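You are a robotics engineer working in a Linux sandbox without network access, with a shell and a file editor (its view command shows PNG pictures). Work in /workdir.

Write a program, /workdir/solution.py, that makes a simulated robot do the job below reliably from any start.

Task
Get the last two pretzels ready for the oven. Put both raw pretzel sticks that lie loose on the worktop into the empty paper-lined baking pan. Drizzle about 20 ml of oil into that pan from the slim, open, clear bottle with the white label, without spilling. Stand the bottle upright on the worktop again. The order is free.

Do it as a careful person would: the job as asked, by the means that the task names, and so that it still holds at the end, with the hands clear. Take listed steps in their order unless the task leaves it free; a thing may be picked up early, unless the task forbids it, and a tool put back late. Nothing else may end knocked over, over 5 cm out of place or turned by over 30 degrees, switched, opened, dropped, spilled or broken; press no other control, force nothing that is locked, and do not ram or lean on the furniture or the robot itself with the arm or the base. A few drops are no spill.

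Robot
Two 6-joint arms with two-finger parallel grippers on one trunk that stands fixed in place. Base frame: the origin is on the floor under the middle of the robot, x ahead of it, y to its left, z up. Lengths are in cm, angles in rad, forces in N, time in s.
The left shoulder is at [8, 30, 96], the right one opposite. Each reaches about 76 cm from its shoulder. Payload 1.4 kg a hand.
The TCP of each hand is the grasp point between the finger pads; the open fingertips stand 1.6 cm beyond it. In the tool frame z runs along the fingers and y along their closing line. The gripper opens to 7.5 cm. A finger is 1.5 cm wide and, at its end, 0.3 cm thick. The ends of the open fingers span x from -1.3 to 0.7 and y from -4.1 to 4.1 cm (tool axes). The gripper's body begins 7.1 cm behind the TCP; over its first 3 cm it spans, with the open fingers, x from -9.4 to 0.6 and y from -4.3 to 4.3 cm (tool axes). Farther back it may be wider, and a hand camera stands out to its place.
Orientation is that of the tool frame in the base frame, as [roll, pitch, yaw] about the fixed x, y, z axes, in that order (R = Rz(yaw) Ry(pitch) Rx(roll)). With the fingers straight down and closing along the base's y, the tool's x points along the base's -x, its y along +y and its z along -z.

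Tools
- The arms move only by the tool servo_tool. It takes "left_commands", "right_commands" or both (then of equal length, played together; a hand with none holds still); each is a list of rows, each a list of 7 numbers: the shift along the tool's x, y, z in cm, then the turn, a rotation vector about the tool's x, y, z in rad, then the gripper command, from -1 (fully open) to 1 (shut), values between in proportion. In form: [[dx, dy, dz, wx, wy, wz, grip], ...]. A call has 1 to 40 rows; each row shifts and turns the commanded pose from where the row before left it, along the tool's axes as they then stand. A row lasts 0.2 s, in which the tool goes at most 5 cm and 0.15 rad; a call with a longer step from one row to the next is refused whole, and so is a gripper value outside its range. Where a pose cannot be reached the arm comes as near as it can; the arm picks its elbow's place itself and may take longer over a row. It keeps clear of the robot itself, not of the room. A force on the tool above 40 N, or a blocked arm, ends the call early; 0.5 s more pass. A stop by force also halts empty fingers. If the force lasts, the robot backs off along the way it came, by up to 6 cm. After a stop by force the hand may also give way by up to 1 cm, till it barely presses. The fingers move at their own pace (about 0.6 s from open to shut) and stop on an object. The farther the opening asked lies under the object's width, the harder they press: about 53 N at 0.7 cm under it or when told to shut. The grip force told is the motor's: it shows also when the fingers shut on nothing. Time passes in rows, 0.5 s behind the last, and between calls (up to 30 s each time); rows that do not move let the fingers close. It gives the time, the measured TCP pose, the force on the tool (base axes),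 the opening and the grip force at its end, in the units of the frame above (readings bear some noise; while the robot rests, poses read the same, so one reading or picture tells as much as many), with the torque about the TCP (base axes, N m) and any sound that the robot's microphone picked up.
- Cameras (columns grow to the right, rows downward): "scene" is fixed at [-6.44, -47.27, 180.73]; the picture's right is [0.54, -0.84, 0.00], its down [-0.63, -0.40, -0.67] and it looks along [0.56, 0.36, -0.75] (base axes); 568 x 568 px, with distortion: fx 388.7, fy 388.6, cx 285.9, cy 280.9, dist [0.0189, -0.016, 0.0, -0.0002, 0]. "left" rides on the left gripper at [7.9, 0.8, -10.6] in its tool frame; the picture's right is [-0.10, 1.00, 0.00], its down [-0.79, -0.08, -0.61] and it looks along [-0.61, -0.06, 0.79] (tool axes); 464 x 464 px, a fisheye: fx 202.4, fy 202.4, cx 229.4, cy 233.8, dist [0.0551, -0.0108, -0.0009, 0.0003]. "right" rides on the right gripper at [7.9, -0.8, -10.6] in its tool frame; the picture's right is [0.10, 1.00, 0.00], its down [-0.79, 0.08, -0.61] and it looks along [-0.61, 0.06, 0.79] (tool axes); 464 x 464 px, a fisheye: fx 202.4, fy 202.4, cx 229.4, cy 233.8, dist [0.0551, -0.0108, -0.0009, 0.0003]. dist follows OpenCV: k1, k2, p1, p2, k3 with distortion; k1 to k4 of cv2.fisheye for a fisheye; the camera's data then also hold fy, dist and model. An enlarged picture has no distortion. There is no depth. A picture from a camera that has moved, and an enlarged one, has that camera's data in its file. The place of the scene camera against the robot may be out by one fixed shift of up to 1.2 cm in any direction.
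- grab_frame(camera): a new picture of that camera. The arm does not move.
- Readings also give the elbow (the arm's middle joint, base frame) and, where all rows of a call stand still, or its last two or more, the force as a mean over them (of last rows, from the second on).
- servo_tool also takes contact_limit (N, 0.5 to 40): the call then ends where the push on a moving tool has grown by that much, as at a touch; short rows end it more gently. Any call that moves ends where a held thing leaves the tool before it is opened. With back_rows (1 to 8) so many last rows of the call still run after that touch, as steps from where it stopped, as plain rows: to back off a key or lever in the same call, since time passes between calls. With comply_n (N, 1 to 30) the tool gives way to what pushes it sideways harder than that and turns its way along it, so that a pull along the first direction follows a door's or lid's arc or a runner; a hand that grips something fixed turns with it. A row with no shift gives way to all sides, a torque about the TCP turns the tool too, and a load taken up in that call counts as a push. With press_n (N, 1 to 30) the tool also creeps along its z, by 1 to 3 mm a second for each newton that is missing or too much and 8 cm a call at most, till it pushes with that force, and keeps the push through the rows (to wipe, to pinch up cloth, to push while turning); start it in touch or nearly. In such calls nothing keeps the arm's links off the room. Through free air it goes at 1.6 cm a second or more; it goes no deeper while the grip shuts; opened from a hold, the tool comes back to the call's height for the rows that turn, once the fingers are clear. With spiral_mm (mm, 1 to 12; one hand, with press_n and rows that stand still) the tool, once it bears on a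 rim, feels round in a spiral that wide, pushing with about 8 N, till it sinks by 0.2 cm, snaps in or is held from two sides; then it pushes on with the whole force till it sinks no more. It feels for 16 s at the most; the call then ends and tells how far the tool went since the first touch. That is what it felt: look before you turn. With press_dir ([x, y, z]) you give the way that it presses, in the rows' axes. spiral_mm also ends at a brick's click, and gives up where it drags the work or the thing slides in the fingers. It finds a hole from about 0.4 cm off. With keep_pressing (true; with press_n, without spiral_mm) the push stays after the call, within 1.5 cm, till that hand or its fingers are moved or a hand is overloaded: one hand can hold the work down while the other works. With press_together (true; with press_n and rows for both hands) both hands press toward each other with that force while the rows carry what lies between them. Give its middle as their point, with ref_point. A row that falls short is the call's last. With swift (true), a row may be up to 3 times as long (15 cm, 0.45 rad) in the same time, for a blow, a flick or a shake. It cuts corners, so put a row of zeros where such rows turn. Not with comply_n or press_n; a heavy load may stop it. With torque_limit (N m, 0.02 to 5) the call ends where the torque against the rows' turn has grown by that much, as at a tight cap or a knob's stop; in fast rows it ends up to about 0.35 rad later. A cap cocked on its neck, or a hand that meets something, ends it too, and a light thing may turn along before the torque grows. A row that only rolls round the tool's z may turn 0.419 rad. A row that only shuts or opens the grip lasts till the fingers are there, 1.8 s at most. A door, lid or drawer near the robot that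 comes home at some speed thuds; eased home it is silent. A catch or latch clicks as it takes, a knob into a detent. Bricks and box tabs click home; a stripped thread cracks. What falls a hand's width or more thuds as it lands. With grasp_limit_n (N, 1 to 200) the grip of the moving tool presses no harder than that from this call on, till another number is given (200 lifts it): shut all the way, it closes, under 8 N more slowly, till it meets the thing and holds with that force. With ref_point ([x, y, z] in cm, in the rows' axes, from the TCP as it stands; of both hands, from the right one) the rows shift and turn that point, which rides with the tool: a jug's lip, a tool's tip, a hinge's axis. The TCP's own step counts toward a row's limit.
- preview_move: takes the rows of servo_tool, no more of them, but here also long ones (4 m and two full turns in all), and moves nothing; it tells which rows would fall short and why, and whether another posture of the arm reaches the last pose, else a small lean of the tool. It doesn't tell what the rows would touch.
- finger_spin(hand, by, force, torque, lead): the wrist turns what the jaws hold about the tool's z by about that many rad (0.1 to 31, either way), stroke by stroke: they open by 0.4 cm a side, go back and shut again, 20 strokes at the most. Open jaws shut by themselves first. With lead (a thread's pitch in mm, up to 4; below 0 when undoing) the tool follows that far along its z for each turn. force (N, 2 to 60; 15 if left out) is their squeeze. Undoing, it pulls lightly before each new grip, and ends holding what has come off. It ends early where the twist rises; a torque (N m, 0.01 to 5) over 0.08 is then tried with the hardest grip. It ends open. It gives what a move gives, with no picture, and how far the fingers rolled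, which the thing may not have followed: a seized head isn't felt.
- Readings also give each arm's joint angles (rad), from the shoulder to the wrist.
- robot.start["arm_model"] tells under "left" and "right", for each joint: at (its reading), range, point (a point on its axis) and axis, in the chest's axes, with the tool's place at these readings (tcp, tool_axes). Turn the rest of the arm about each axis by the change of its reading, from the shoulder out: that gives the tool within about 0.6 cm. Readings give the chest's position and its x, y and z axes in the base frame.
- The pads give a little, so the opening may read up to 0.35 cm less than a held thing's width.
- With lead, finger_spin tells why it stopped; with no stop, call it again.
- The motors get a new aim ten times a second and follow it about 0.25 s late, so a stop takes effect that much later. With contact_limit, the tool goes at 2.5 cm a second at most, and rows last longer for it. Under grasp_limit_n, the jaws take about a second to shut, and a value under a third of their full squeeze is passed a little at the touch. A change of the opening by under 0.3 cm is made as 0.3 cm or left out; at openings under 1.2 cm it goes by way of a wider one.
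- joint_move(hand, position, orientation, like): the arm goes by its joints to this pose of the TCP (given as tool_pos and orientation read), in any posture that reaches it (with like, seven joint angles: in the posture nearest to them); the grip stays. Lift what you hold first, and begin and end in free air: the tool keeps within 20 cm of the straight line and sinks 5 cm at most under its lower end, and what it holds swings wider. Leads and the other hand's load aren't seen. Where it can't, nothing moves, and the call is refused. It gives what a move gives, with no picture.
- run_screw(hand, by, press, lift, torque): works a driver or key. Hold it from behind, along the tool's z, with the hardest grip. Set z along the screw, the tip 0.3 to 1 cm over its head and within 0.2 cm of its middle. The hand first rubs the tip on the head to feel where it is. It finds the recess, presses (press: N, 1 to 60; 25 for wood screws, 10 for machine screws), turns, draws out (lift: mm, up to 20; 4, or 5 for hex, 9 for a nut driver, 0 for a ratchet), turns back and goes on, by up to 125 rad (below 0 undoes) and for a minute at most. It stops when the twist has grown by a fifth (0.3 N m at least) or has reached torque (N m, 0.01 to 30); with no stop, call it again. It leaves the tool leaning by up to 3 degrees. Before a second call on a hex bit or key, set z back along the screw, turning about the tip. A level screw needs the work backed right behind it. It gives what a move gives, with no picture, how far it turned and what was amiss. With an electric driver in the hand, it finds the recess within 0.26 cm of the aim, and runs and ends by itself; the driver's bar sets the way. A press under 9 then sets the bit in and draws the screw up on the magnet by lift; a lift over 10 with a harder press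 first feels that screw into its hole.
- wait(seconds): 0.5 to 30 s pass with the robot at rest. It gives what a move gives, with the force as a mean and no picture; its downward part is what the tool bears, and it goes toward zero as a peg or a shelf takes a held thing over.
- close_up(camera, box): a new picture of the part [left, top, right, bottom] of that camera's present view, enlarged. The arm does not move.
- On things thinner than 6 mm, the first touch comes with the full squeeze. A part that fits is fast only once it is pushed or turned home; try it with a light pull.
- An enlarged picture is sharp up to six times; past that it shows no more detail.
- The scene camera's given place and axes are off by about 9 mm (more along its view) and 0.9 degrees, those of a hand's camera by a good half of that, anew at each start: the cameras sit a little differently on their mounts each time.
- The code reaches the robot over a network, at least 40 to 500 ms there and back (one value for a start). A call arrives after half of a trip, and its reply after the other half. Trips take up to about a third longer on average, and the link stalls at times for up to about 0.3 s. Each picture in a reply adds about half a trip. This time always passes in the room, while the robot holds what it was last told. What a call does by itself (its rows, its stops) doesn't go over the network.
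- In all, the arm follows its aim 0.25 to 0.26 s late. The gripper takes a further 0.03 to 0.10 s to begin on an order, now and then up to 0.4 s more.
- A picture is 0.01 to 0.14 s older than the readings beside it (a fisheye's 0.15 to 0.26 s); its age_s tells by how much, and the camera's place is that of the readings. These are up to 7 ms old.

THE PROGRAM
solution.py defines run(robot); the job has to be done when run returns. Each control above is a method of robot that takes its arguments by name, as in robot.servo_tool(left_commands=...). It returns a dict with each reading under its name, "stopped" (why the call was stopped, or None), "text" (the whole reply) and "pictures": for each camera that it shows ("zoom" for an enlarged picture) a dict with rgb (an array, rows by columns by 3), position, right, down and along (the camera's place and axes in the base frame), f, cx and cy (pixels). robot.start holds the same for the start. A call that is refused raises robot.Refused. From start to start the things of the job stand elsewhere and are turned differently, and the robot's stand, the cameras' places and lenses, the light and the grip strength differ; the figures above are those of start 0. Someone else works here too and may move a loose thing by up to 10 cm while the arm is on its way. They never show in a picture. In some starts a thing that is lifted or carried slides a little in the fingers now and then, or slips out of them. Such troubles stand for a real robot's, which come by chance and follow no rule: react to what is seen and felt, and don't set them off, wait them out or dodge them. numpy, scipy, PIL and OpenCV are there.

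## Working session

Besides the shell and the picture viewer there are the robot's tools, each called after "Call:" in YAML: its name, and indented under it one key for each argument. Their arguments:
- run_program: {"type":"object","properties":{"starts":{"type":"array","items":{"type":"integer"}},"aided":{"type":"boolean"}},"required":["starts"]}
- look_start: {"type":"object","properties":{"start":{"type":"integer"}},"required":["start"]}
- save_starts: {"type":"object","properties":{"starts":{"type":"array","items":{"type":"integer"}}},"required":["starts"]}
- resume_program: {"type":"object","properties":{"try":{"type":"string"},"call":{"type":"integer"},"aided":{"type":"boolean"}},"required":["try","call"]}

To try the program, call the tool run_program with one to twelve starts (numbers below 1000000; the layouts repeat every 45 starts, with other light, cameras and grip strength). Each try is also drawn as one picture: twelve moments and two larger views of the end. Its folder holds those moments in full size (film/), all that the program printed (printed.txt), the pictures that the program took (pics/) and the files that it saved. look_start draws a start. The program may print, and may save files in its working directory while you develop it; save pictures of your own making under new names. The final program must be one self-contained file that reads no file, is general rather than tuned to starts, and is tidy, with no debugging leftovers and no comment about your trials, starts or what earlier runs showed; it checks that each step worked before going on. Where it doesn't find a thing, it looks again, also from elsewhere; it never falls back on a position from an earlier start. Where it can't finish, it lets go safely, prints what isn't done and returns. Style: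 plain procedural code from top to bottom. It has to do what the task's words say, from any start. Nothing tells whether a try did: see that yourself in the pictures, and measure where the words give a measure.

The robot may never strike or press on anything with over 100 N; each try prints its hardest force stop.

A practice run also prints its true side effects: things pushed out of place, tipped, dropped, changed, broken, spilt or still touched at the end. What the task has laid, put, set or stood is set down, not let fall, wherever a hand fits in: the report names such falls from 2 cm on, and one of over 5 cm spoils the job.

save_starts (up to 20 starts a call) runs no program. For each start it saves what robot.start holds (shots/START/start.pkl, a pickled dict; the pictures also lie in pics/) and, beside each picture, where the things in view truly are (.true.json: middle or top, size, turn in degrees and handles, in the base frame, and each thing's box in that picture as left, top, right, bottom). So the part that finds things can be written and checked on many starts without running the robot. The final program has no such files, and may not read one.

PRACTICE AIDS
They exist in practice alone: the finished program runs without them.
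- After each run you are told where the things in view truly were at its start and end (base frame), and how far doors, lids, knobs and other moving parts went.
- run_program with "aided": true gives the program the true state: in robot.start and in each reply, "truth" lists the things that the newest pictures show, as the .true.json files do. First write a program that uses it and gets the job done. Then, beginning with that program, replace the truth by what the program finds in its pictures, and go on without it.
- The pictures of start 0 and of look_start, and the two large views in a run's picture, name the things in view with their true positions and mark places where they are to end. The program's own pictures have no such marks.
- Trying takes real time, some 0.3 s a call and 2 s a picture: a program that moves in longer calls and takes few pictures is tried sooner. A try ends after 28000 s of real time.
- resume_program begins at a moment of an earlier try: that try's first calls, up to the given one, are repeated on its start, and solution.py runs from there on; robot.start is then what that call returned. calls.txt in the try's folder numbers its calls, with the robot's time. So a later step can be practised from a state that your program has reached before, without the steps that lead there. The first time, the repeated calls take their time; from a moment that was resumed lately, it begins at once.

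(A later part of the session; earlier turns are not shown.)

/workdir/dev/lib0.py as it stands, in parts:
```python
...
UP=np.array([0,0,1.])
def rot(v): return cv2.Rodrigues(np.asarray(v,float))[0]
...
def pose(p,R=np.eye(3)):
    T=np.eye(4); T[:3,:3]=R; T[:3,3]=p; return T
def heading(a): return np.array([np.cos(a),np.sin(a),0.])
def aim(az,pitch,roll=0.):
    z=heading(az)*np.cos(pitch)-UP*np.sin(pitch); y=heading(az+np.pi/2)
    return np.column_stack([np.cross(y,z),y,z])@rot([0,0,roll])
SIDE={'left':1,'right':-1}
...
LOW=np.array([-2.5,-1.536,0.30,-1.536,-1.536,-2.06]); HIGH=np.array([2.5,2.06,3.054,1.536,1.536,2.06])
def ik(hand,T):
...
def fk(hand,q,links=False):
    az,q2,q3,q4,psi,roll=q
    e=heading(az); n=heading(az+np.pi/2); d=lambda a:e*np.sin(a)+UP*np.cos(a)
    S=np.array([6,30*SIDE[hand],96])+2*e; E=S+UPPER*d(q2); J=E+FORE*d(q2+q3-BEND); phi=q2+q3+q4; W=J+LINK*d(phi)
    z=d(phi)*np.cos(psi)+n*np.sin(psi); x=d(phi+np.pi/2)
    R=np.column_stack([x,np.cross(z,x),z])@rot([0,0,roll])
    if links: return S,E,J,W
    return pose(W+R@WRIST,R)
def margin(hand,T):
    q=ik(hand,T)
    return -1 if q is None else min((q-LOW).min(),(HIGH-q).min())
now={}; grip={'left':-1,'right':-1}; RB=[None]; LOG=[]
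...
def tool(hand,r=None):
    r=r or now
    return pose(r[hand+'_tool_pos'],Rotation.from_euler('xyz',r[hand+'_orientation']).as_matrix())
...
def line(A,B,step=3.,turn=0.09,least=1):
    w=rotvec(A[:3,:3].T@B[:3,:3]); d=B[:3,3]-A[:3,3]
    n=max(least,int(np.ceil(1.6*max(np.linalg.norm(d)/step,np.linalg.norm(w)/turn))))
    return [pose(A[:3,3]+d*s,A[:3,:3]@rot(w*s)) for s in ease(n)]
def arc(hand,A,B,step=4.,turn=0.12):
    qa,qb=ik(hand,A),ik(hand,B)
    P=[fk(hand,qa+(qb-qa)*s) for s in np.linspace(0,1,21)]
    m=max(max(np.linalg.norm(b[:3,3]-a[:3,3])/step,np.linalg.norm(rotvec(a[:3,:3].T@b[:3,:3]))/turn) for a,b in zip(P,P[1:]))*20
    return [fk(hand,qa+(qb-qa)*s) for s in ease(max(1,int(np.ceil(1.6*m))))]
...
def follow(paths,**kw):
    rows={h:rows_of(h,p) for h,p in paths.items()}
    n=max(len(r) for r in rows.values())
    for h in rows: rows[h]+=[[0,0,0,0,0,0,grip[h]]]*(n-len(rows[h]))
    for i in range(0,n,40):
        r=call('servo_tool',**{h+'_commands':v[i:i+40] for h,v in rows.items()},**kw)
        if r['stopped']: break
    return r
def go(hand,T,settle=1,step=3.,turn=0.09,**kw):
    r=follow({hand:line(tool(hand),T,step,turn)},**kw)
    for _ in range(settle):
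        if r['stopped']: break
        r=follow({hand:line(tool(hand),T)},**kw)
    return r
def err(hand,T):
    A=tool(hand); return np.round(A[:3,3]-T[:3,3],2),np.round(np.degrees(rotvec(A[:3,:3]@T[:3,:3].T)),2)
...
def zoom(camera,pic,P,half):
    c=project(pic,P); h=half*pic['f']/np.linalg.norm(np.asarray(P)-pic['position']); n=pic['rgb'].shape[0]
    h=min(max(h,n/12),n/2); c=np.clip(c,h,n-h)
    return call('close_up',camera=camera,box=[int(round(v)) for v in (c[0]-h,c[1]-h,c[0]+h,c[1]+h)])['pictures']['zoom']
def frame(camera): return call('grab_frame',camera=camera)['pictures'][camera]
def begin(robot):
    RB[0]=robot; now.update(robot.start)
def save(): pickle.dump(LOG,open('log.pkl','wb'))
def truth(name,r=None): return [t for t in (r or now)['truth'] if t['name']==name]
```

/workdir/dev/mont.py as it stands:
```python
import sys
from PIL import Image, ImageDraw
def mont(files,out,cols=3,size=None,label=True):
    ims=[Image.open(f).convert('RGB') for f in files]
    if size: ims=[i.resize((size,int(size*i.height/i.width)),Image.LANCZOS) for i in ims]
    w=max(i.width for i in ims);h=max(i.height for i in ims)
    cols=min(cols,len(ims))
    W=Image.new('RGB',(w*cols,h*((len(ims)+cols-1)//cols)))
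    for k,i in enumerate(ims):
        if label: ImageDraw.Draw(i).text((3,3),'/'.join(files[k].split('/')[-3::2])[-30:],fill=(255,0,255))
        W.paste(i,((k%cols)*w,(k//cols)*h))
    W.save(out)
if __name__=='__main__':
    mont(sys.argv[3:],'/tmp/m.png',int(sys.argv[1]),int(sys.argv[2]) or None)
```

View /tmp/m.png

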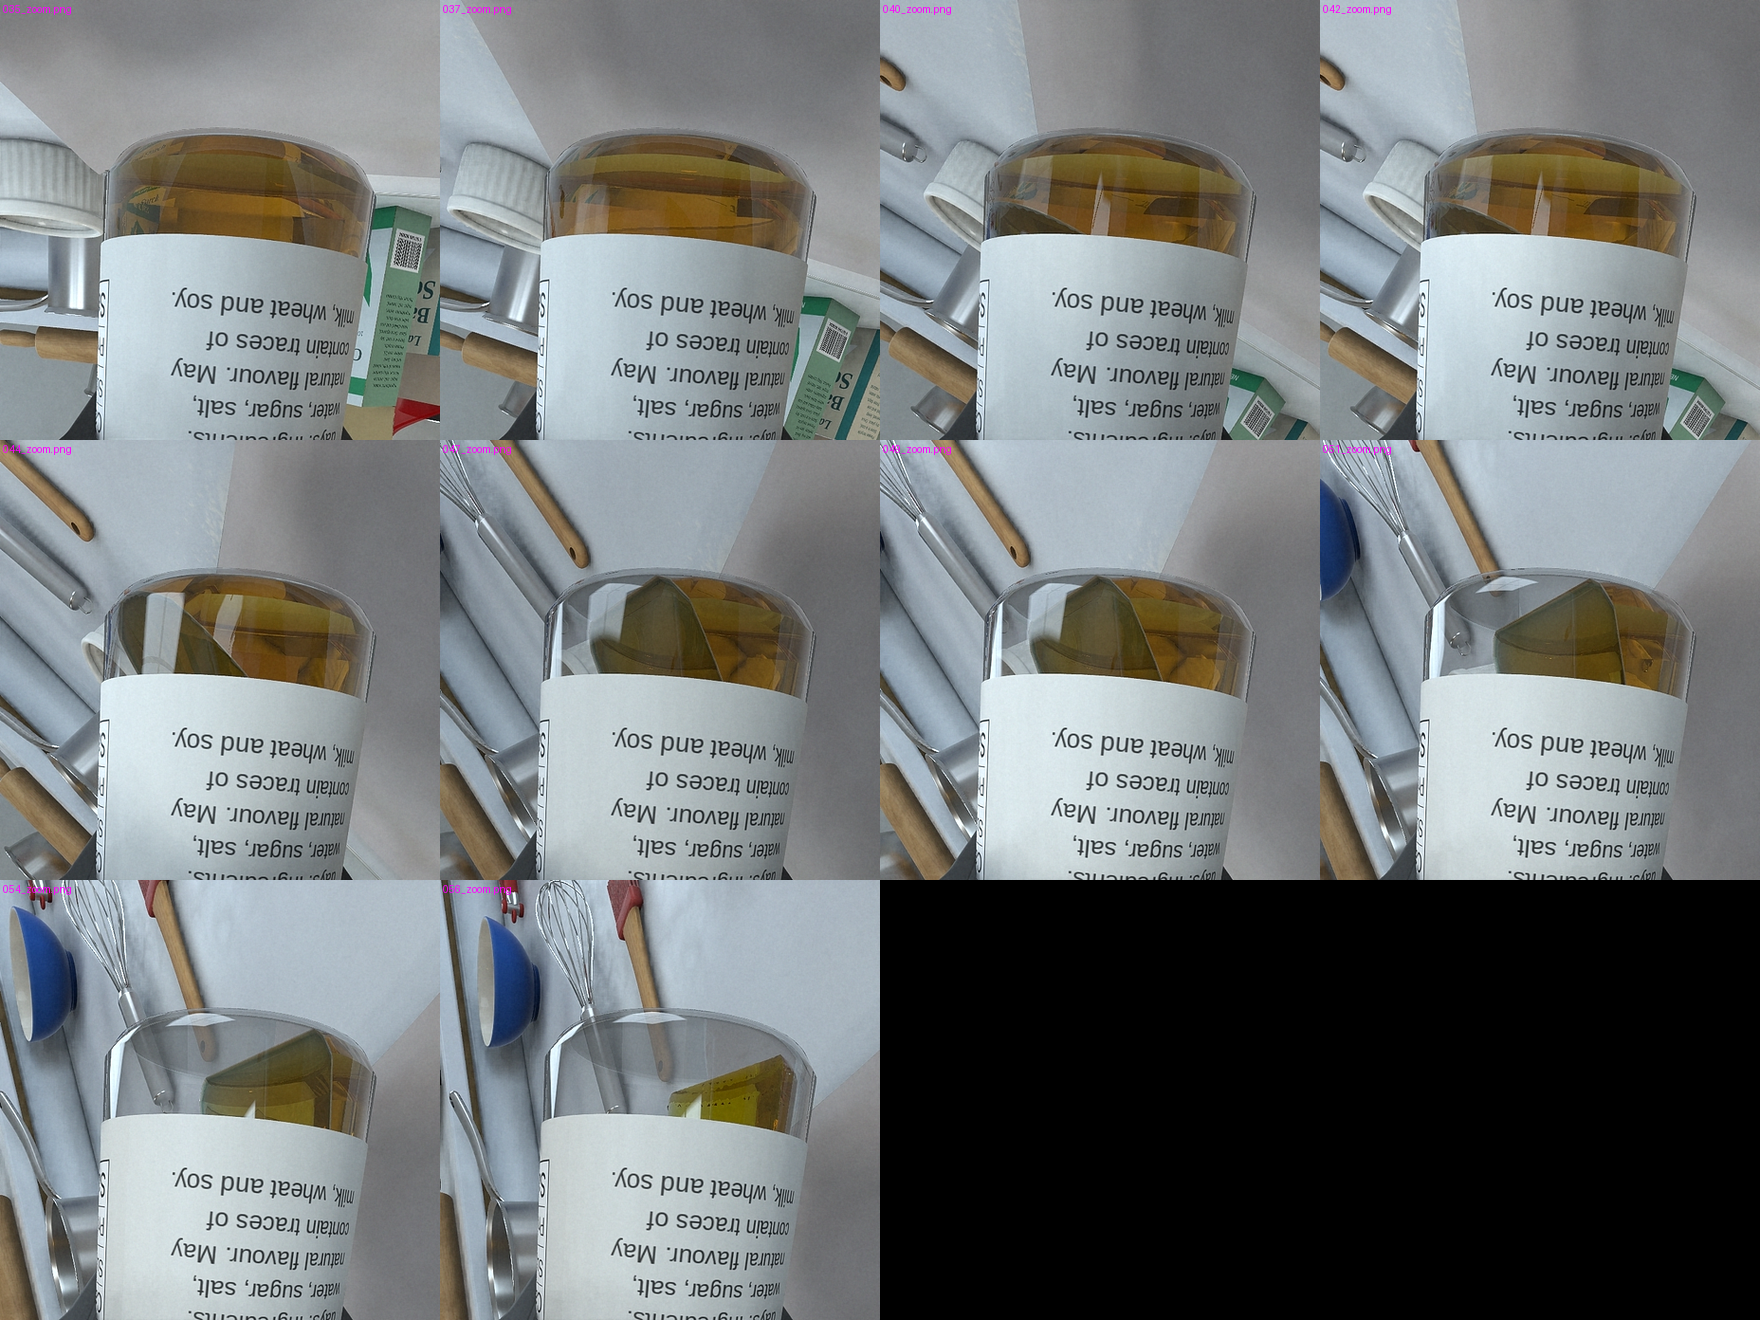

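```bash
cd /workdir; cat > dev/e4.py <<'E'
TOP=91.8
rad=np.radians
def body(hand,T,q):
    S,E,J,W=fk(hand,q,True)
    local=[[7.9,0.8*SIDE[hand],-10.6]]+[[x,y,z] for x in(-9.4,0.6) for y in(-4.3,4.3) for z in(-7.1,-10.1)]+[[-4.4,0,-12]]
    back=fk(hand,[*q[:5],0])[:3,0]
    P=np.vstack([np.array(local)@T[:3,:3].T+T[:3,3],[W,W-6*back,J,(2*J+E)/3,(J+2*E)/3,E]])
    return P,np.array([1.8]+[0.4]*8+[3.6,4.5,4,4.5,3.5,3.5,5])
def room(hand,T,W):
    q=ik(hand,T)
    if q is None: return -9,-9
    P,r=body(hand,T,q)
    l=np.abs((P-W['pan'][:3,3])@W['pan'][:3,:2])-[20.5,14]
    gap=(P[:,2]-r-np.where((l<r[:,None]+2).all(1),TOP+3,TOP)).min()
    if W.get('bottle') is not None:
        P=np.vstack([P,T[:3,3]]); r=np.r_[r,4.5]
        b=W['bottle']+np.outer(np.clip(P[:,2]-TOP,0,19),UP)
        gap=min(gap,(np.linalg.norm(P-b,axis=1)-r-5).min())
    return min((q-LOW).min(),(HIGH-q).min()),gap
def fits(hand,poses,W,m=0.1,g=1.):
    for T in poses:
        a,b=room(hand,T,W)
        if a<m or b<g: return False
    return True
def lifted(T,h): return pose(T[:3,3]+h*UP,T[:3,:3])
def pinch(p,a,lean,cant):
    R=rot(heading(a)*cant)@aim(a,np.pi/2-lean)
    tips=np.array([[x,y,1.6] for x in(-1.3,0.7) for y in(-2.2,2.2)])@R.T
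    h=-tips[:,2].min()
    c=np.array([p[0],p[1],TOP+1.2]); s=(TOP+h-c[2])/R[2,2]
    return pose(c+s*R[:,2],R)
def plan_stick(p,a,W,placed):
    opts=sorted(((c/14)**2+(l/(60 if l>0 else 35))**2,h,f,l,c) for h in SIDE for f in(0,np.pi) for l in range(-25,46,5) for c in range(-28,29,4))
    pan=W['pan']
    for cost,h,f,l,c in opts:
        G=pinch(p,a+f,rad(l),rad(c))
        if not fits(h,[G,lifted(G,7)],W,0.15): continue
        yaw=np.arctan2(pan[1,0],pan[0,0]); spots=[]
        for k in range(8):
            b=yaw+k*np.pi/4; e=np.abs(heading(b-yaw)[:2])*7.5+1.5
            for u in np.arange(-12,12.1,1.5):
                for v in np.arange(-7.5,7.6,1.5):
                    edge=(np.array([17.5,12])-e-np.abs([u,v])).min()
                    if edge<2.5: continue
                    s=pan[:3,3]+pan[:3,:2]@[u,v]; pts=s+np.outer(np.linspace(-7.5,7.5,7),heading(b))
                    if any(np.linalg.norm((pts[:,None]-o[None])[...,:2],axis=2).min()<6.5 for o in placed): continue
                    for c2 in range(-24,25,8):
                        spots.append((np.linalg.norm(s[:2]-p[:2])/10+(k%2)*1.5+(c2/20)**2+0.5*(1-np.cos(b-a-f))-0.3*min(edge,4),s,b,c2,pts))
        spots.sort(key=lambda x:x[0])
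        for _,s,b,c2,pts in spots:
            D=lifted(pinch(s,b,rad(l),rad(c2)),0.4)
            if fits(h,[D,lifted(D,7)],W,0.15) and fits(h,line(lifted(G,7),lifted(D,7)),W):
                print('plan',h,f,l,c,'->',s.round(1),np.degrees(b).round(),c2); return h,G,D,pts
def survey(h): return pose([28,24*SIDE[h],124],aim(-rad(8)*SIDE[h],rad(45)))
def width(w): return float(1-2*w/7.5)
def state(h,tag): print(tag,now['time_s'],np.round(now[h+'_tool_pos'],2),now[h+'_wrist_force'],now[h+'_opening'],now[h+'_gripper_force'])
def run(robot):
    begin(robot)
    try: main(robot)
    finally: save()
def main(robot):
    t0=time.time()
    S=robot.start
    b=np.array(truth('oil bottle')[0]['centre']); b[2]=TOP
    pan=truth('baking pan')[0]; W={'pan':pose([*pan['centre'][:2],TOP],rot(UP*rad(pan['yaw']+90))),'bottle':b}
    sticks=truth('pretzel stick')
    paths={}
    for h in SIDE:
        T=tool(h); v=T[:3,3]-[6,30*SIDE[h],0]; az=np.arctan2(v[1],v[0])
        A=pose([6,30*SIDE[h],0]+20*heading(az)+105*UP,aim(az,rad(72)))
        B=pose([6,30*SIDE[h],0]+20*heading(az)+119*UP,aim(az,rad(50)))
        paths[h]=line(T,A,4,.12)+line(A,B,4,.12)+arc(h,B,survey(h))
    follow(paths)
    for h in SIDE: print(err(h,survey(h))); frame(h)
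    scene=frame('scene')
    placed=[]
    for st in sticks:
        k=np.array(st['corners']); dd=k[:,None,:2]-k[None,:,:2]; L=np.linalg.norm(dd,axis=2); i,j=np.unravel_index(L.argmax(),L.shape)
        a=np.arctan2(dd[i,j,1],dd[i,j,0]); p=np.array(st['centre'])
        h,G,D,pts=plan_stick(p,a,W,placed)
        grip[h]=width(6.2)
        follow({h:arc(h,tool(h),lifted(G,7))}); frame(h)
        cur=min(truth('pretzel stick',LOG[-1][2]),key=lambda t:np.linalg.norm(np.array(t['centre'])-p)); print('stick now',cur['centre'],p)
        if np.linalg.norm(np.array(cur['centre'])-p)>1: print('MOVED'); continue
        go(h,lifted(G,3.5)); frame(h); print(err(h,lifted(G,3.5)))
        go(h,lifted(G,1.0),settle=0,step=1); grip[h]=width(4.2); follow({h:[tool(h)]},grasp_limit_n=4); state(h,'low'); print('nominal',G[:3,3].round(2))
        T=tool(h); r=follow({h:[lifted(T,-0.25*k) for k in range(1,10)]},contact_limit=6); state(h,'touch')
        Z=tool(h)[2,3]-G[2,3]
        follow({h:[lifted(tool(h),0.2)]}); state(h,'eased')
        grip[h]=1; follow({h:[tool(h)]*8},grasp_limit_n=4); state(h,'shut'); frame(h)
        go(h,lifted(G,7),settle=0,step=1.5); state(h,'lifted'); frame(h); print(truth('pretzel stick',LOG[-1][2])); zoom('scene',scene,tool(h)[:3,3],18)
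        go(h,lifted(D,7),settle=0,step=2.5); frame(h)
        go(h,lifted(D,Z+1.0),settle=0,step=1.5); state(h,'over'); print('nominal',D[:3,3].round(2))
        T=tool(h); r=follow({h:[lifted(T,-0.25*k) for k in range(1,9)]},contact_limit=4); state(h,'touch')
        follow({h:[lifted(tool(h),0.3)]})
        grip[h]=width(5); follow({h:[tool(h)]*2}); go(h,lifted(D,7),settle=0); frame(h); print(truth('pretzel stick',LOG[-1][2]))
        placed.append(pts); grip[h]=-1
        follow({h:arc(h,tool(h),survey(h))})
    for h in SIDE: frame(h)
    frame('scene')
    az=np.arctan2(b[1]+30,b[0]-6); h='right'
    G=pose(b+8*UP,aim(az,rad(20)))
    for back,up in((13,6),(7,0)):
        T=pose(G[:3,3]-back*heading(az)+up*UP,G[:3,:3]); print(room(h,T,W))
        if margin(h,T)<0.05 or np.hypot(b[1]+30,b[0]-6)<42: break
        follow({h:arc(h,tool(h),T)}); p=frame(h); zoom(h,p,b+8*UP,11)
    print('real',time.time()-t0)
E
cat dev/lib0.py dev/e4.py > solution.py
```

```text
(no output)
```

Call:
run_program:
  starts: [0,1,8,9]
  aided: true

```text
start 0: the program crashed; ended at 56 s after 27 calls; force stops 0; side effects: none; picture: runs/008_start0/film.png
truly, at the start (base frame, cm): pretzel stick middle [49.2, 5.9, 92.8]; baking pan middle [58.0, -24.7, 92.7], turned 0.0 degrees; pretzel stick middle [58.7, 3.7, 92.9]; oil bottle middle [56.6, -57.0, 102.1], turned 109.0 degrees; worktop top [74.0, -74.0, 91.8], turned -90.0 degrees; parchment sheet middle [57.4, -24.1, 92.7], its own corners [[44.1, -44.4, 94.0], [70.9, -44.1, 93.9], [70.8, -4.0, 94.0], [44.0, -4.0, 94.6]], 99% lying open; gap cover strip middle [65.1, 20.2, 91.2], turned -90.0 degrees; cutlery drawer middle [62.5, -52.2, 77.0], slid to 0.0 (shut 0.0, open 40.0); utensil drawer middle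 [62.4, -4.4, 77.0], slid to 0.0 (shut 0.0, open 40.0); oven door middle [39.9, 59.6, 57.2], turned to -0.0 degrees (shut 0.0, open 88.0); oil bottle cap middle [57.0, -65.0, 92.5], turned -90.0 degrees
truly, at the end (base frame, cm): pretzel stick middle [59.1, -11.8, 93.7]; baking pan middle [58.0, -24.7, 92.7], turned 0.0 degrees; pretzel stick middle [58.7, 3.7, 92.9]; oil bottle middle [56.6, -57.0, 102.1], turned 109.0 degrees; worktop top [74.0, -74.0, 91.8], turned -90.0 degrees; parchment sheet middle [58.2, -26.5, 92.8], its own corners [[44.2, -45.9, 94.0], [70.9, -46.0, 95.5], [69.3, -12.1, 98.0], [46.5, -12.6, 96.2]], 90% lying open
truly, parts that move: cutlery drawer slides from 0 (shut) to 400 (open) mm: 0 at the start, 0 to 0 on the way, 0 at the end; utensil drawer slides from 0 (shut) to 400 (open) mm: 0 at the start, 0 to 0 on the way, 0 at the end; oven door turns from 0 (shut) to 88 (open) degrees: -0 at the start, -0 to -0 on the way, -0 at the end; corn starch box flap turns from 0 (shut) to 170 (open) degrees: 100 at the start, 100 to 100 on the way, 100 at the end; baking soda box flap turns from 0 (shut) to 170 (open) degrees: 84 at the start, 84 to 84 on the way, 84 at the end
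ached as far as the arm can row 15 (row 15: joint 4 at its end (1 is at the shoulder); short by 3.0 cm and 0.052 rad)
(array([-1.37,  5.24, -4.4 ]), array([0.6 , 4.06, 7.13]))
(array([-1.35, -5.21, -4.39]), array([-0.28,  4.08, -6.24]))
plan right 0 35 -16 -> [ 58.  -12.7  91.8] 360.0 0
stick now [49.2, 5.9, 92.8] [49.2  5.9 92.8]
(array([-0.05,  0.02, -0.1 ]), array([0.03, 0.11, 0.18]))
low 30.7 [48.86  5.16 95.49] [-3.3, -2.7, -3.6] 4.29 0.1
nominal [48.97  5.11 94.05]
STOPPED stopped in row 2 (right hand): the force on the tool changed by as much as was asked; the commanded pose now lies on the row's line, as far along as the tool got
touch 31.8 [49.02  5.15 95.17] [0.0, -0.6, 0.0] 4.29 0.1
eased 32.7 [48.92  5.28 95.17] [-2.9, -2.5, -2.9] 4.29 0.1
shut 36.3 [49.01  5.33 95.35] [1.5, 0.4, 0.3] 1.59 3.3
lifted 38.6 [ 48.63   4.94 101.36] [-7.1, -5.8, -4.8] 0.86 6.1
[{'name': 'pretzel stick', 'centre': [48.9, 5.2, 97.1], 'corners': [[49.9, -2.3, 96.0], [48.7, 11.1, 93.9], [46.7, 10.7, 94.7], [48.7, -1.7, 95.8]], 'top_z': 100.9}, {'name': 'pretzel stick', 'centre': [58.7, 3.7, 92.9], 'corners': [[59.5, -3.6, 92.9], [59.5, 10.7, 92.6], [58.0, 11.6, 92.6], [58.2, -3.1, 92.0]], 'top_z': 94.3}]
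over 47.8 [ 58.34 -12.67  96.63] [9.6, 4.3, 4.7] 0.81 3.3
nominal [ 57.64 -12.7   93.91]
STOPPED stopped in row 2 (right hand): the force on the tool changed by as much as was asked; the commanded pose now lies on the row's line, as far along as the tool got
touch 48.9 [ 58.36 -12.58  96.67] [-2.6, -1.7, -1.2] 0.81 3.4
[{'name': 'pretzel stick', 'centre': [59.1, -11.8, 93.7], 'corners': [[64.3, -11.2, 93.6], [65.0, -7.1, 92.7], [51.3, -11.6, 93.0], [53.6, -13.9, 93.2]], 'top_z': 96.8}, {'name': 'pretzel stick', 'centre': [58.7, 3.7, 92.9], 'corners': [[59.7, -3.6, 92.9], [59.5, 10.7, 92.6], [58.0, 11.6, 92.6], [58.3, -3.1, 92.0]], 'top_z': 94.3}]
  NOTE right hand out of reach, approached as far as the arm can row 14 (row 14: joint 4 at its end (1 is at the shoulder); short by 2.4 cm and 0.017 rad)
Traceback (most recent call last):
  File "solution.py", line 171, in run
    try: main(robot)
         ~~~~^^^^^^^
  File "solution.py", line 192, in main
    h,G,D,pts=plan_stick(p,a,W,placed)
    ^^^^^^^^^
TypeError: cannot unpack non-iterable NoneType object

start 1: the program ran to its end; ended at 84 s after 53 calls; force stops 0; side effects: none; picture: runs/008_start1/film.png
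truly, at the start (base frame, cm): pretzel stick middle [39.2, 25.9, 92.8]; baking pan middle [46.6, -2.9, 92.7], turned -88.0 degrees; pretzel stick middle [48.7, 23.7, 92.9]; oil bottle middle [45.6, -21.8, 102.1], turned 89.0 degrees; worktop top [64.0, -54.0, 91.8], turned -90.0 degrees; oil bottle cap middle [47.0, -45.0, 92.5], turned -90.0 degrees; gap cover strip middle [55.1, 40.2, 91.2], turned -90.0 degrees; utensil drawer middle [52.4, 15.6, 77.0], slid to 0.0 (shut 0.0, open 40.0); parchment sheet middle [47.2, -2.3, 92.7], its own corners [[26.4, 10.3, 93.9], [27.7, -16.4, 94.0], [67.7, -15.1, 94.0], [66.9, 11.7, 94.6]], 100% lying open; pastry brush middle [60.0, -47.0, 92.4], turned -86.0 degrees; cutlery drawer middle [52.5, -32.2, 77.0], slid to 0.0 (shut 0.0, open 40.0)
truly, at the end (base frame, cm): pretzel stick middle [38.9, 1.3, 93.6]; baking pan middle [46.6, -2.9, 92.7], turned -88.0 degrees; pretzel stick middle [44.2, -2.3, 94.3]; oil bottle middle [45.6, -21.8, 102.1], turned 89.0 degrees; worktop top [64.0, -54.0, 91.8], turned -90.0 degrees; oil bottle cap middle [47.0, -45.0, 92.5], turned -90.0 degrees; parchment sheet middle [45.9, -6.3, 93.3], its own corners [[23.2, 1.3, 95.6], [30.1, -24.6, 95.2], [69.0, -13.6, 92.9], [61.6, 11.9, 94.2]], 98% lying open; gap cover strip middle [55.1, 40.2, 91.2], turned -90.0 degrees; pastry brush middle [60.0, -47.0, 92.4], turned -86.0 degrees; utensil drawer middle [52.4, 15.6, 77.0], slid to 0.0 (shut 0.0, open 40.0); cutlery drawer middle [52.5, -32.2, 77.0], slid to 0.0 (shut 0.0, open 40.0)
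truly, parts that move: utensil drawer slides from 0 (shut) to 400 (open) mm: 0 at the start, 0 to 0 on the way, 0 at the end; cutlery drawer slides from 0 (shut) to 400 (open) mm: 0 at the start, 0 to 0 on the way, 0 at the end; corn starch box flap turns from 0 (shut) to 170 (open) degrees: 100 at the start, 100 to 100 on the way, 100 at the end
on the tool changed by as much as was asked; the commanded pose now lies on the row's line, as far along as the tool got
touch 36.8 [40.32  4.69 95.6 ] [3.1, -1.7, 1.5] 1.43 3.1
[{'name': 'pretzel stick', 'centre': [40.5, 5.0, 93.4], 'corners': [[48.9, 4.7, 92.9], [48.9, 4.7, 92.9], [33.2, 6.0, 92.2], [32.5, 4.8, 92.6]], 'top_z': 95.6}, {'name': 'pretzel stick', 'centre': [48.7, 23.7, 92.9], 'corners': [[49.5, 16.4, 92.9], [49.5, 30.7, 92.6], [48.0, 31.6, 92.6], [48.2, 17.0, 92.0]], 'top_z': 94.3}]
  NOTE left hand out of reach, approached as far as the arm can row 10 (row 10: joint 4 at its end (1 is at the shoulder); short by 3.2 cm and 0.07 rad)
plan left 0 15 8 -> [43.6 -3.  91.8] 2.0 -16
stick now [48.7, 23.7, 92.9] [48.7 23.7 92.9]
(array([-0.16,  0.08, -0.15]), array([-0.07,  0.43,  0.06]))
low 56.2 [48.66 23.77 94.58] [-7.5, 1.6, -3.2] 4.12 0.0
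nominal [48.56 23.91 93.82]
STOPPED stopped in row 6 (left hand): the force on the tool changed by as much as was asked; the commanded pose now lies on the row's line, as far along as the tool got
touch 58.1 [48.86 23.82 94.35] [3.3, -0.9, 1.8] 4.12 0.0
eased 59.0 [48.64 23.84 94.4 ] [-5.4, 0.8, -2.2] 4.12 0.1
shut 62.6 [48.84 23.85 94.64] [1.7, 0.2, 0.8] 1.95 2.9
lifted 65.1 [ 48.53  23.89 100.5 ] [-6.2, 0.6, -4.6] 1.57 2.6
[{'name': 'pretzel stick', 'centre': [40.5, 5.0, 93.4], 'corners': [[48.9, 4.7, 92.9], [48.9, 4.7, 92.9], [33.2, 6.0, 92.2], [32.5, 4.8, 92.6]], 'top_z': 95.6}, {'name': 'pretzel stick', 'centre': [48.1, 23.8, 97.4], 'corners': [[49.3, 17.9, 95.9], [49.5, 29.6, 96.4], [47.5, 30.5, 94.5], [47.1, 17.6, 96.5]], 'top_z': 100.5}]
over 74.8 [43.62 -3.26 97.02] [4.2, -3.3, 4.9] 0.93 6.8
nominal [43.29 -2.71 94.47]
STOPPED stopped in row 2 (left hand): the force on the tool changed by as much as was asked; the commanded pose now lies on the row's line, as far along as the tool got
touch 76.0 [43.74 -3.33 96.99] [-0.6, -0.1, 0.9] 0.93 6.1
[{'name': 'pretzel stick', 'centre': [38.9, 1.3, 93.6], 'corners': [[46.4, 2.3, 94.4], [47.3, 3.5, 93.7], [30.7, 1.6, 93.7], [31.6, 0.3, 93.9]], 'top_z': 95.4}, {'name': 'pretzel stick', 'centre': [44.2, -2.2, 94.3], 'corners': [[49.7, -0.9, 93.4], [37.1, 0.2, 94.9], [37.7, -1.2, 94.5], [48.8, -4.7, 93.2]], 'top_z': 97.0}]
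  NOTE left hand out of reach, approached as far as the arm can row 12 (row 12: joint 4 at its end (1 is at the shoulder); short by 3.1 cm and 0.052 rad)
(np.float64(0.5785489609368804), np.float64(3.4999999999999964))
real 325.82182145118713

start 8: the program ran to its end; ended at 85 s after 59 calls; force stops 0; side effects: none; picture: runs/008_start8/film.png
truly, at the start (base frame, cm): pretzel stick middle [44.2, -9.1, 92.8]; baking pan middle [52.2, -39.2, 92.7], turned 82.0 degrees; pretzel stick middle [53.7, -11.3, 92.9]; oil bottle middle [41.2, -63.3, 102.1], turned -39.0 degrees; worktop top [69.0, -89.0, 91.8], turned -90.0 degrees; parchment sheet middle [51.5, -39.7, 92.7], its own corners [[69.8, -55.7, 93.9], [73.2, -29.2, 94.0], [33.6, -23.5, 94.0], [29.7, -50.0, 94.6]], 100% lying open; gap cover strip middle [60.1, 5.2, 91.2], turned -90.0 degrees
truly, at the end (base frame, cm): pretzel stick middle [47.6, -41.4, 93.6]; baking pan middle [52.2, -39.2, 92.7], turned 82.0 degrees; pretzel stick middle [50.5, -39.4, 93.6]; oil bottle middle [41.2, -63.3, 102.1], turned -39.0 degrees; worktop top [69.0, -89.0, 91.8], turned -90.0 degrees; parchment sheet middle [47.8, -47.0, 94.7], its own corners [[58.1, -68.7, 93.6], [66.4, -45.4, 101.0], [39.6, -32.0, 94.8], [25.1, -46.3, 98.9]], 79% lying open; oil bottle cap middle [52.0, -80.0, 92.5], turned -90.0 degrees; cutlery drawer middle [57.5, -67.2, 77.0], slid to 0.0 (shut 0.0, open 40.0); ramekin middle [71.0, -65.0, 94.1], turned -90.0 degrees; pastry brush middle [65.0, -82.0, 92.4], turned -86.0 degrees
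truly, parts that move: utensil drawer slides from 0 (shut) to 400 (open) mm: 0 at the start, 0 to 0 on the way, 0 at the end; corn starch box flap turns from 0 (shut) to 170 (open) degrees: 100 at the start, 100 to 100 on the way, 100 at the end; baking soda box flap turns from 0 (shut) to 170 (open) degrees: 84 at the start, 84 to 84 on the way, 84 at the end; cutlery drawer slides from 0 (shut) to 400 (open) mm: 0 at the start, 0 to 0 on the way, 0 at the end; hood fan switch turns from -10 (shut) to 10 (open) degrees: -10 at the start, -10 to -10 on the way, -10 at the end; hood light switch turns from -10 (shut) to 10 (open) degrees: 10 at the start, 10 to 10 on the way, 10 at the end
and): the force on the tool changed by as much as was asked; the commanded pose now lies on the row's line, as far along as the tool got
touch 35.2 [ 49.29 -33.05  95.75] [-0.9, 0.1, 0.1] 0.8 6.5
[{'name': 'pretzel stick', 'centre': [49.8, -32.1, 93.7], 'corners': [[56.6, -30.1, 92.5], [44.1, -28.0, 93.3], [44.1, -31.4, 94.3], [54.1, -34.4, 93.5]], 'top_z': 96.5}, {'name': 'pretzel stick', 'centre': [53.7, -11.3, 92.9], 'corners': [[54.5, -18.6, 92.9], [54.5, -4.3, 92.6], [53.0, -3.4, 92.6], [53.2, -18.0, 92.0]], 'top_z': 94.3}]
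  NOTE right hand out of reach, approached as far as the arm can row 11 (row 11: joint 4 at its end (1 is at the shoulder); short by 2.4 cm and 0.035 rad)
plan right 3.141592653589793 35 -12 -> [ 49.  -40.3  91.8] 352.0 0
stick now [53.7, -11.3, 92.9] [ 53.7 -11.3  92.9]
(array([-0.01,  0.08, -0.22]), array([0.03, 0.22, 0.3 ]))
low 52.8 [ 53.56 -12.03  94.97] [0.2, 0.3, -1.7] 4.3 0.1
nominal [ 53.57 -11.98  93.93]
STOPPED stopped in row 3 (right hand): the force on the tool changed by as much as was asked; the commanded pose now lies on the row's line, as far along as the tool got
touch 54.0 [ 53.59 -12.04  94.84] [0.2, 1.0, -0.2] 4.3 0.1
eased 54.8 [ 53.61 -12.01  94.66] [3.1, 0.7, 0.8] 4.3 0.0
shut 58.5 [ 53.6  -12.02  94.88] [-2.6, -1.4, -2.0] 1.67 3.2
lifted 60.6 [ 53.3  -12.09 101.29] [-7.3, -1.5, -4.6] 1.31 2.6
[{'name': 'pretzel stick', 'centre': [49.8, -32.1, 93.7], 'corners': [[56.6, -30.1, 92.5], [44.0, -28.1, 93.3], [44.0, -31.4, 94.3], [54.1, -34.4, 93.5]], 'top_z': 96.4}, {'name': 'pretzel stick', 'centre': [53.1, -11.6, 97.8], 'corners': [[54.7, -6.0, 96.1], [52.8, -5.3, 94.0], [51.8, -17.8, 97.5], [54.0, -17.5, 96.8]], 'top_z': 101.0}]
over 69.8 [ 49.09 -40.42  97.12] [1.9, 0.3, 3.6] 0.85 3.3
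nominal [ 48.67 -40.22  93.91]
touch 72.0 [ 49.35 -40.54  95.57] [1.2, 0.3, 4.1] 0.86 3.7
[{'name': 'pretzel stick', 'centre': [47.6, -41.5, 93.6], 'corners': [[54.8, -44.0, 92.5], [44.0, -34.7, 93.5], [42.7, -37.8, 94.3], [51.3, -45.8, 93.9]], 'top_z': 95.9}, {'name': 'pretzel stick', 'centre': [50.5, -39.3, 93.6], 'corners': [[56.8, -37.9, 92.7], [45.5, -35.1, 93.4], [46.3, -40.6, 94.1], [54.6, -42.2, 93.9]], 'top_z': 95.5}]
  NOTE right hand out of reach, approached as far as the arm can row 13 (row 13: joint 4 at its end (1 is at the shoulder); short by 0.9 cm and 0.0 rad)
(np.float64(0.6998029134399988), np.float64(3.4999999999999982))
(np.float64(0.6580096356030878), np.float64(-2.4999999999999973))
real 352.7780647277832

start 9: the program ran to its end; ended at 82 s after 59 calls; force stops 0; side effects: none; picture: runs/008_start9/film.png
truly, at the start (base frame, cm): pretzel stick middle [44.2, 20.9, 92.8]; baking pan middle [54.2, -6.7, 92.7], turned 85.0 degrees; pretzel stick middle [53.7, 18.7, 92.9]; oil bottle middle [57.1, -38.3, 102.1], turned -68.0 degrees; worktop top [69.0, -59.0, 91.8], turned -90.0 degrees; oil bottle cap middle [52.0, -50.0, 92.5], turned -90.0 degrees; cutlery drawer middle [57.5, -37.2, 77.0], slid to 0.0 (shut 0.0, open 40.0); gap cover strip middle [60.1, 35.2, 91.2], turned -90.0 degrees; utensil drawer middle [57.4, 10.6, 77.0], slid to 0.0 (shut 0.0, open 40.0); parchment sheet middle [53.6, -7.2, 92.7], its own corners [[72.7, -22.2, 94.1], [74.7, 4.4, 93.9], [34.8, 7.9, 94.0], [32.3, -18.7, 94.6]], 99% lying open; pastry brush middle [65.0, -52.0, 92.4], turned -86.0 degrees; ramekin middle [71.0, -35.0, 94.1], turned -90.0 degrees
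truly, at the end (base frame, cm): pretzel stick middle [42.6, -6.0, 93.8]; baking pan middle [54.2, -6.7, 92.7], turned 85.0 degrees; pretzel stick middle [47.8, -6.6, 93.6]; oil bottle middle [57.1, -38.3, 102.1], turned -68.0 degrees; worktop top [69.0, -59.0, 91.8], turned -90.0 degrees; oil bottle cap middle [52.0, -50.0, 92.5], turned -90.0 degrees; ramekin middle [71.0, -35.0, 94.1], turned -90.0 degrees; pastry brush middle [65.0, -52.0, 92.4], turned -86.0 degrees; cutlery drawer middle [57.5, -37.2, 77.0], slid to 0.0 (shut 0.0, open 40.0); whisk middle [74.0, -57.0, 94.5], turned -88.0 degrees; parchment sheet middle [53.1, -6.4, 92.7], its own corners [[71.8, -22.0, 93.8], [74.7, 4.5, 93.8], [34.7, 9.1, 94.3], [32.6, -17.5, 95.5]], 98% lying open; measuring cup middle [84.7, -22.0, 97.4], turned -30.0 degrees; saucepan middle [92.5, -42.0, 98.5], turned -82.0 degrees; gap cover strip middle [60.1, 35.2, 91.2], turned -90.0 degrees; corn starch box middle [83.5, -9.2, 100.2], turned -40.0 degrees
truly, parts that move: cutlery drawer slides from 0 (shut) to 400 (open) mm: 0 at the start, 0 to 0 on the way, 0 at the end; utensil drawer slides from 0 (shut) to 400 (open) mm: 0 at the start, 0 to 0 on the way, 0 at the end; corn starch box flap turns from 0 (shut) to 170 (open) degrees: 100 at the start, 100 to 100 on the way, 100 at the end; baking soda box flap turns from 0 (shut) to 170 (open) degrees: 84 at the start, 84 to 84 on the way, 84 at the end
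 line, as far along as the tool got
touch 34.0 [42.44 -5.5  95.63] [0.2, 1.1, -0.4] 0.84 7.6
[{'name': 'pretzel stick', 'centre': [42.8, -6.0, 93.9], 'corners': [[44.5, -12.1, 93.2], [42.7, 1.9, 92.4], [42.7, 1.9, 92.4], [41.0, -12.1, 93.5]], 'top_z': 97.3}, {'name': 'pretzel stick', 'centre': [53.7, 18.7, 92.9], 'corners': [[54.5, 11.4, 92.9], [54.5, 25.7, 92.6], [53.0, 26.6, 92.6], [53.2, 11.9, 92.0]], 'top_z': 94.3}]
  NOTE left hand out of reach, approached as far as the arm can row 16 (row 16: joint 4 at its end (1 is at the shoulder); short by 1.1 cm and 0.035 rad)
plan left 0 35 8 -> [49.7 -6.3 91.8] 265.0 16
stick now [53.7, 18.7, 92.9] [53.7 18.7 92.9]
(array([-0.03,  0.17, -0.52]), array([-0.11,  0.63,  0.02]))
low 52.6 [53.48 19.41 94.64] [0.7, 1.0, -0.5] 4.19 0.1
nominal [53.53 19.25 93.8 ]
STOPPED stopped in row 2 (left hand): the force on the tool changed by as much as was asked; the commanded pose now lies on the row's line, as far along as the tool got
touch 53.7 [53.51 19.36 94.58] [1.7, -0.1, 0.4] 4.19 0.0
eased 54.5 [53.57 19.35 94.4 ] [3.7, 0.6, 0.8] 4.19 0.0
shut 58.4 [53.44 19.35 94.27] [0.7, 0.6, -0.5] 1.49 3.9
lifted 60.6 [ 53.33  19.36 101.17] [-3.3, 0.5, -1.4] 1.11 4.1
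[{'name': 'pretzel stick', 'centre': [42.8, -6.0, 93.9], 'corners': [[44.5, -12.1, 93.2], [42.7, 1.9, 92.4], [42.7, 1.9, 92.4], [41.0, -12.1, 93.5]], 'top_z': 97.3}, {'name': 'pretzel stick', 'centre': [53.7, 18.5, 98.0], 'corners': [[55.3, 12.8, 97.0], [55.2, 24.0, 96.5], [53.3, 24.9, 94.6], [53.0, 12.3, 97.4]], 'top_z': 101.1}]
over 67.1 [50.24 -6.12 97.22] [6.0, -3.2, 3.4] 0.22 24.7
nominal [49.48 -5.52 94.45]
STOPPED stopped in row 2 (left hand): the force on the tool changed by as much as was asked; the commanded pose now lies on the row's line, as far along as the tool got
touch 68.2 [50.41 -6.17 97.2 ] [-0.6, 0.5, -0.2] 0.22 24.6
[{'name': 'pretzel stick', 'centre': [42.6, -6.0, 93.8], 'corners': [[43.5, -12.8, 93.5], [42.5, 2.0, 92.4], [42.5, 2.0, 92.4], [40.9, -12.1, 93.5]], 'top_z': 97.1}, {'name': 'pretzel stick', 'centre': [47.9, -6.6, 93.6], 'corners': [[52.0, -1.0, 93.3], [47.5, -2.5, 93.9], [43.7, -8.1, 92.3], [48.4, -12.5, 94.5]], 'top_z': 95.7}]
  NOTE left hand out of reach, approached as far as the arm can row 16 (row 16: joint 4 at its end (1 is at the shoulder); short by 2.3 cm and 0.087 rad)
(np.float64(0.7790983544432115), np.float64(3.4999999999999982))
(np.float64(0.7729870307229469), np.float64(-2.5000000000000018))
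real 293.63366746902466
```

```bash
cd /workdir/runs; ls 008_start1/pics/*.png | xargs -n1 basename | tr '\n' ' '; cut -c1-150 008_start1/printed.txt | head -18; cd 008_start1/pics;  python3 ../../../dev/mont.py 4 440 $(ls *.png | sed -n '4,19p')
```

```text
000_left.png 000_right.png 000_scene.png 002_left.png 003_right.png 004_scene.png 007_left.png 010_left.png 018_left.png 020_left.png 021_zoom.png 024_left.png 031_left.png 035_left.png 038_left.png 046_left.png 048_left.png 049_zoom.png 052_left.png 059_left.png 061_left.png 063_right.png 064_scene.png   NOTE left hand out of reach, approached as far as the arm can row 11 (row 11: joint 4 at its end (1 is at the shoulder); short by 1.1 cm and 0.017 r
(array([-1.83,  5.81, -4.91]), array([0.44, 4.88, 7.34]))
(array([ -7.03, -19.29, -19.01]), array([  8.14,  26.76, -48.52]))
plan left 0 0 -4 -> [40.3  4.4 91.8] 2.0 -24
stick now [39.2, 25.9, 92.8] [39.2 25.9 92.8]
(array([-0.12, -0.05, -0.21]), array([ 0.06,  0.54, -0.08]))
low 16.7 [39.22 26.   94.14] [0.9, -0.3, 0.5] 4.3 0.1
nominal [39.16 25.9  93.55]
STOPPED stopped in row 5 (left hand): the force on the tool changed by as much as was asked; the commanded pose now lies on the row's line, as far alo
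touch 18.5 [39.27 25.92 93.92] [1.0, 0.1, 1.2] 4.3 0.4
eased 19.5 [39.02 25.92 93.94] [-3.3, -0.3, -1.6] 4.3 0.0
shut 23.0 [39.11 25.95 94.03] [-0.2, -0.4, -0.2] 2.15 2.9
lifted 25.6 [ 39.08  25.86 100.06] [-1.6, 0.8, -3.7] 1.77 3.2
[{'name': 'pretzel stick', 'centre': [39.2, 26.1, 97.7], 'corners': [[41.3, 20.2, 95.8], [38.2, 34.0, 96.5], [37.2, 32.8, 96.4], [38.9, 20.3, 95.8]], 
over 35.6 [40.37  4.7  95.91] [2.9, -2.7, 1.5] 1.43 2.7
nominal [40.32  4.9  94.56]
STOPPED stopped in row 2 (left hand): the force on the tool changed by as much as was asked; the commanded pose now lies on the row's line, as far alo
touch 36.8 [40.32  4.69 95.6 ] [3.1, -1.7, 1.5] 1.43 3.1
```

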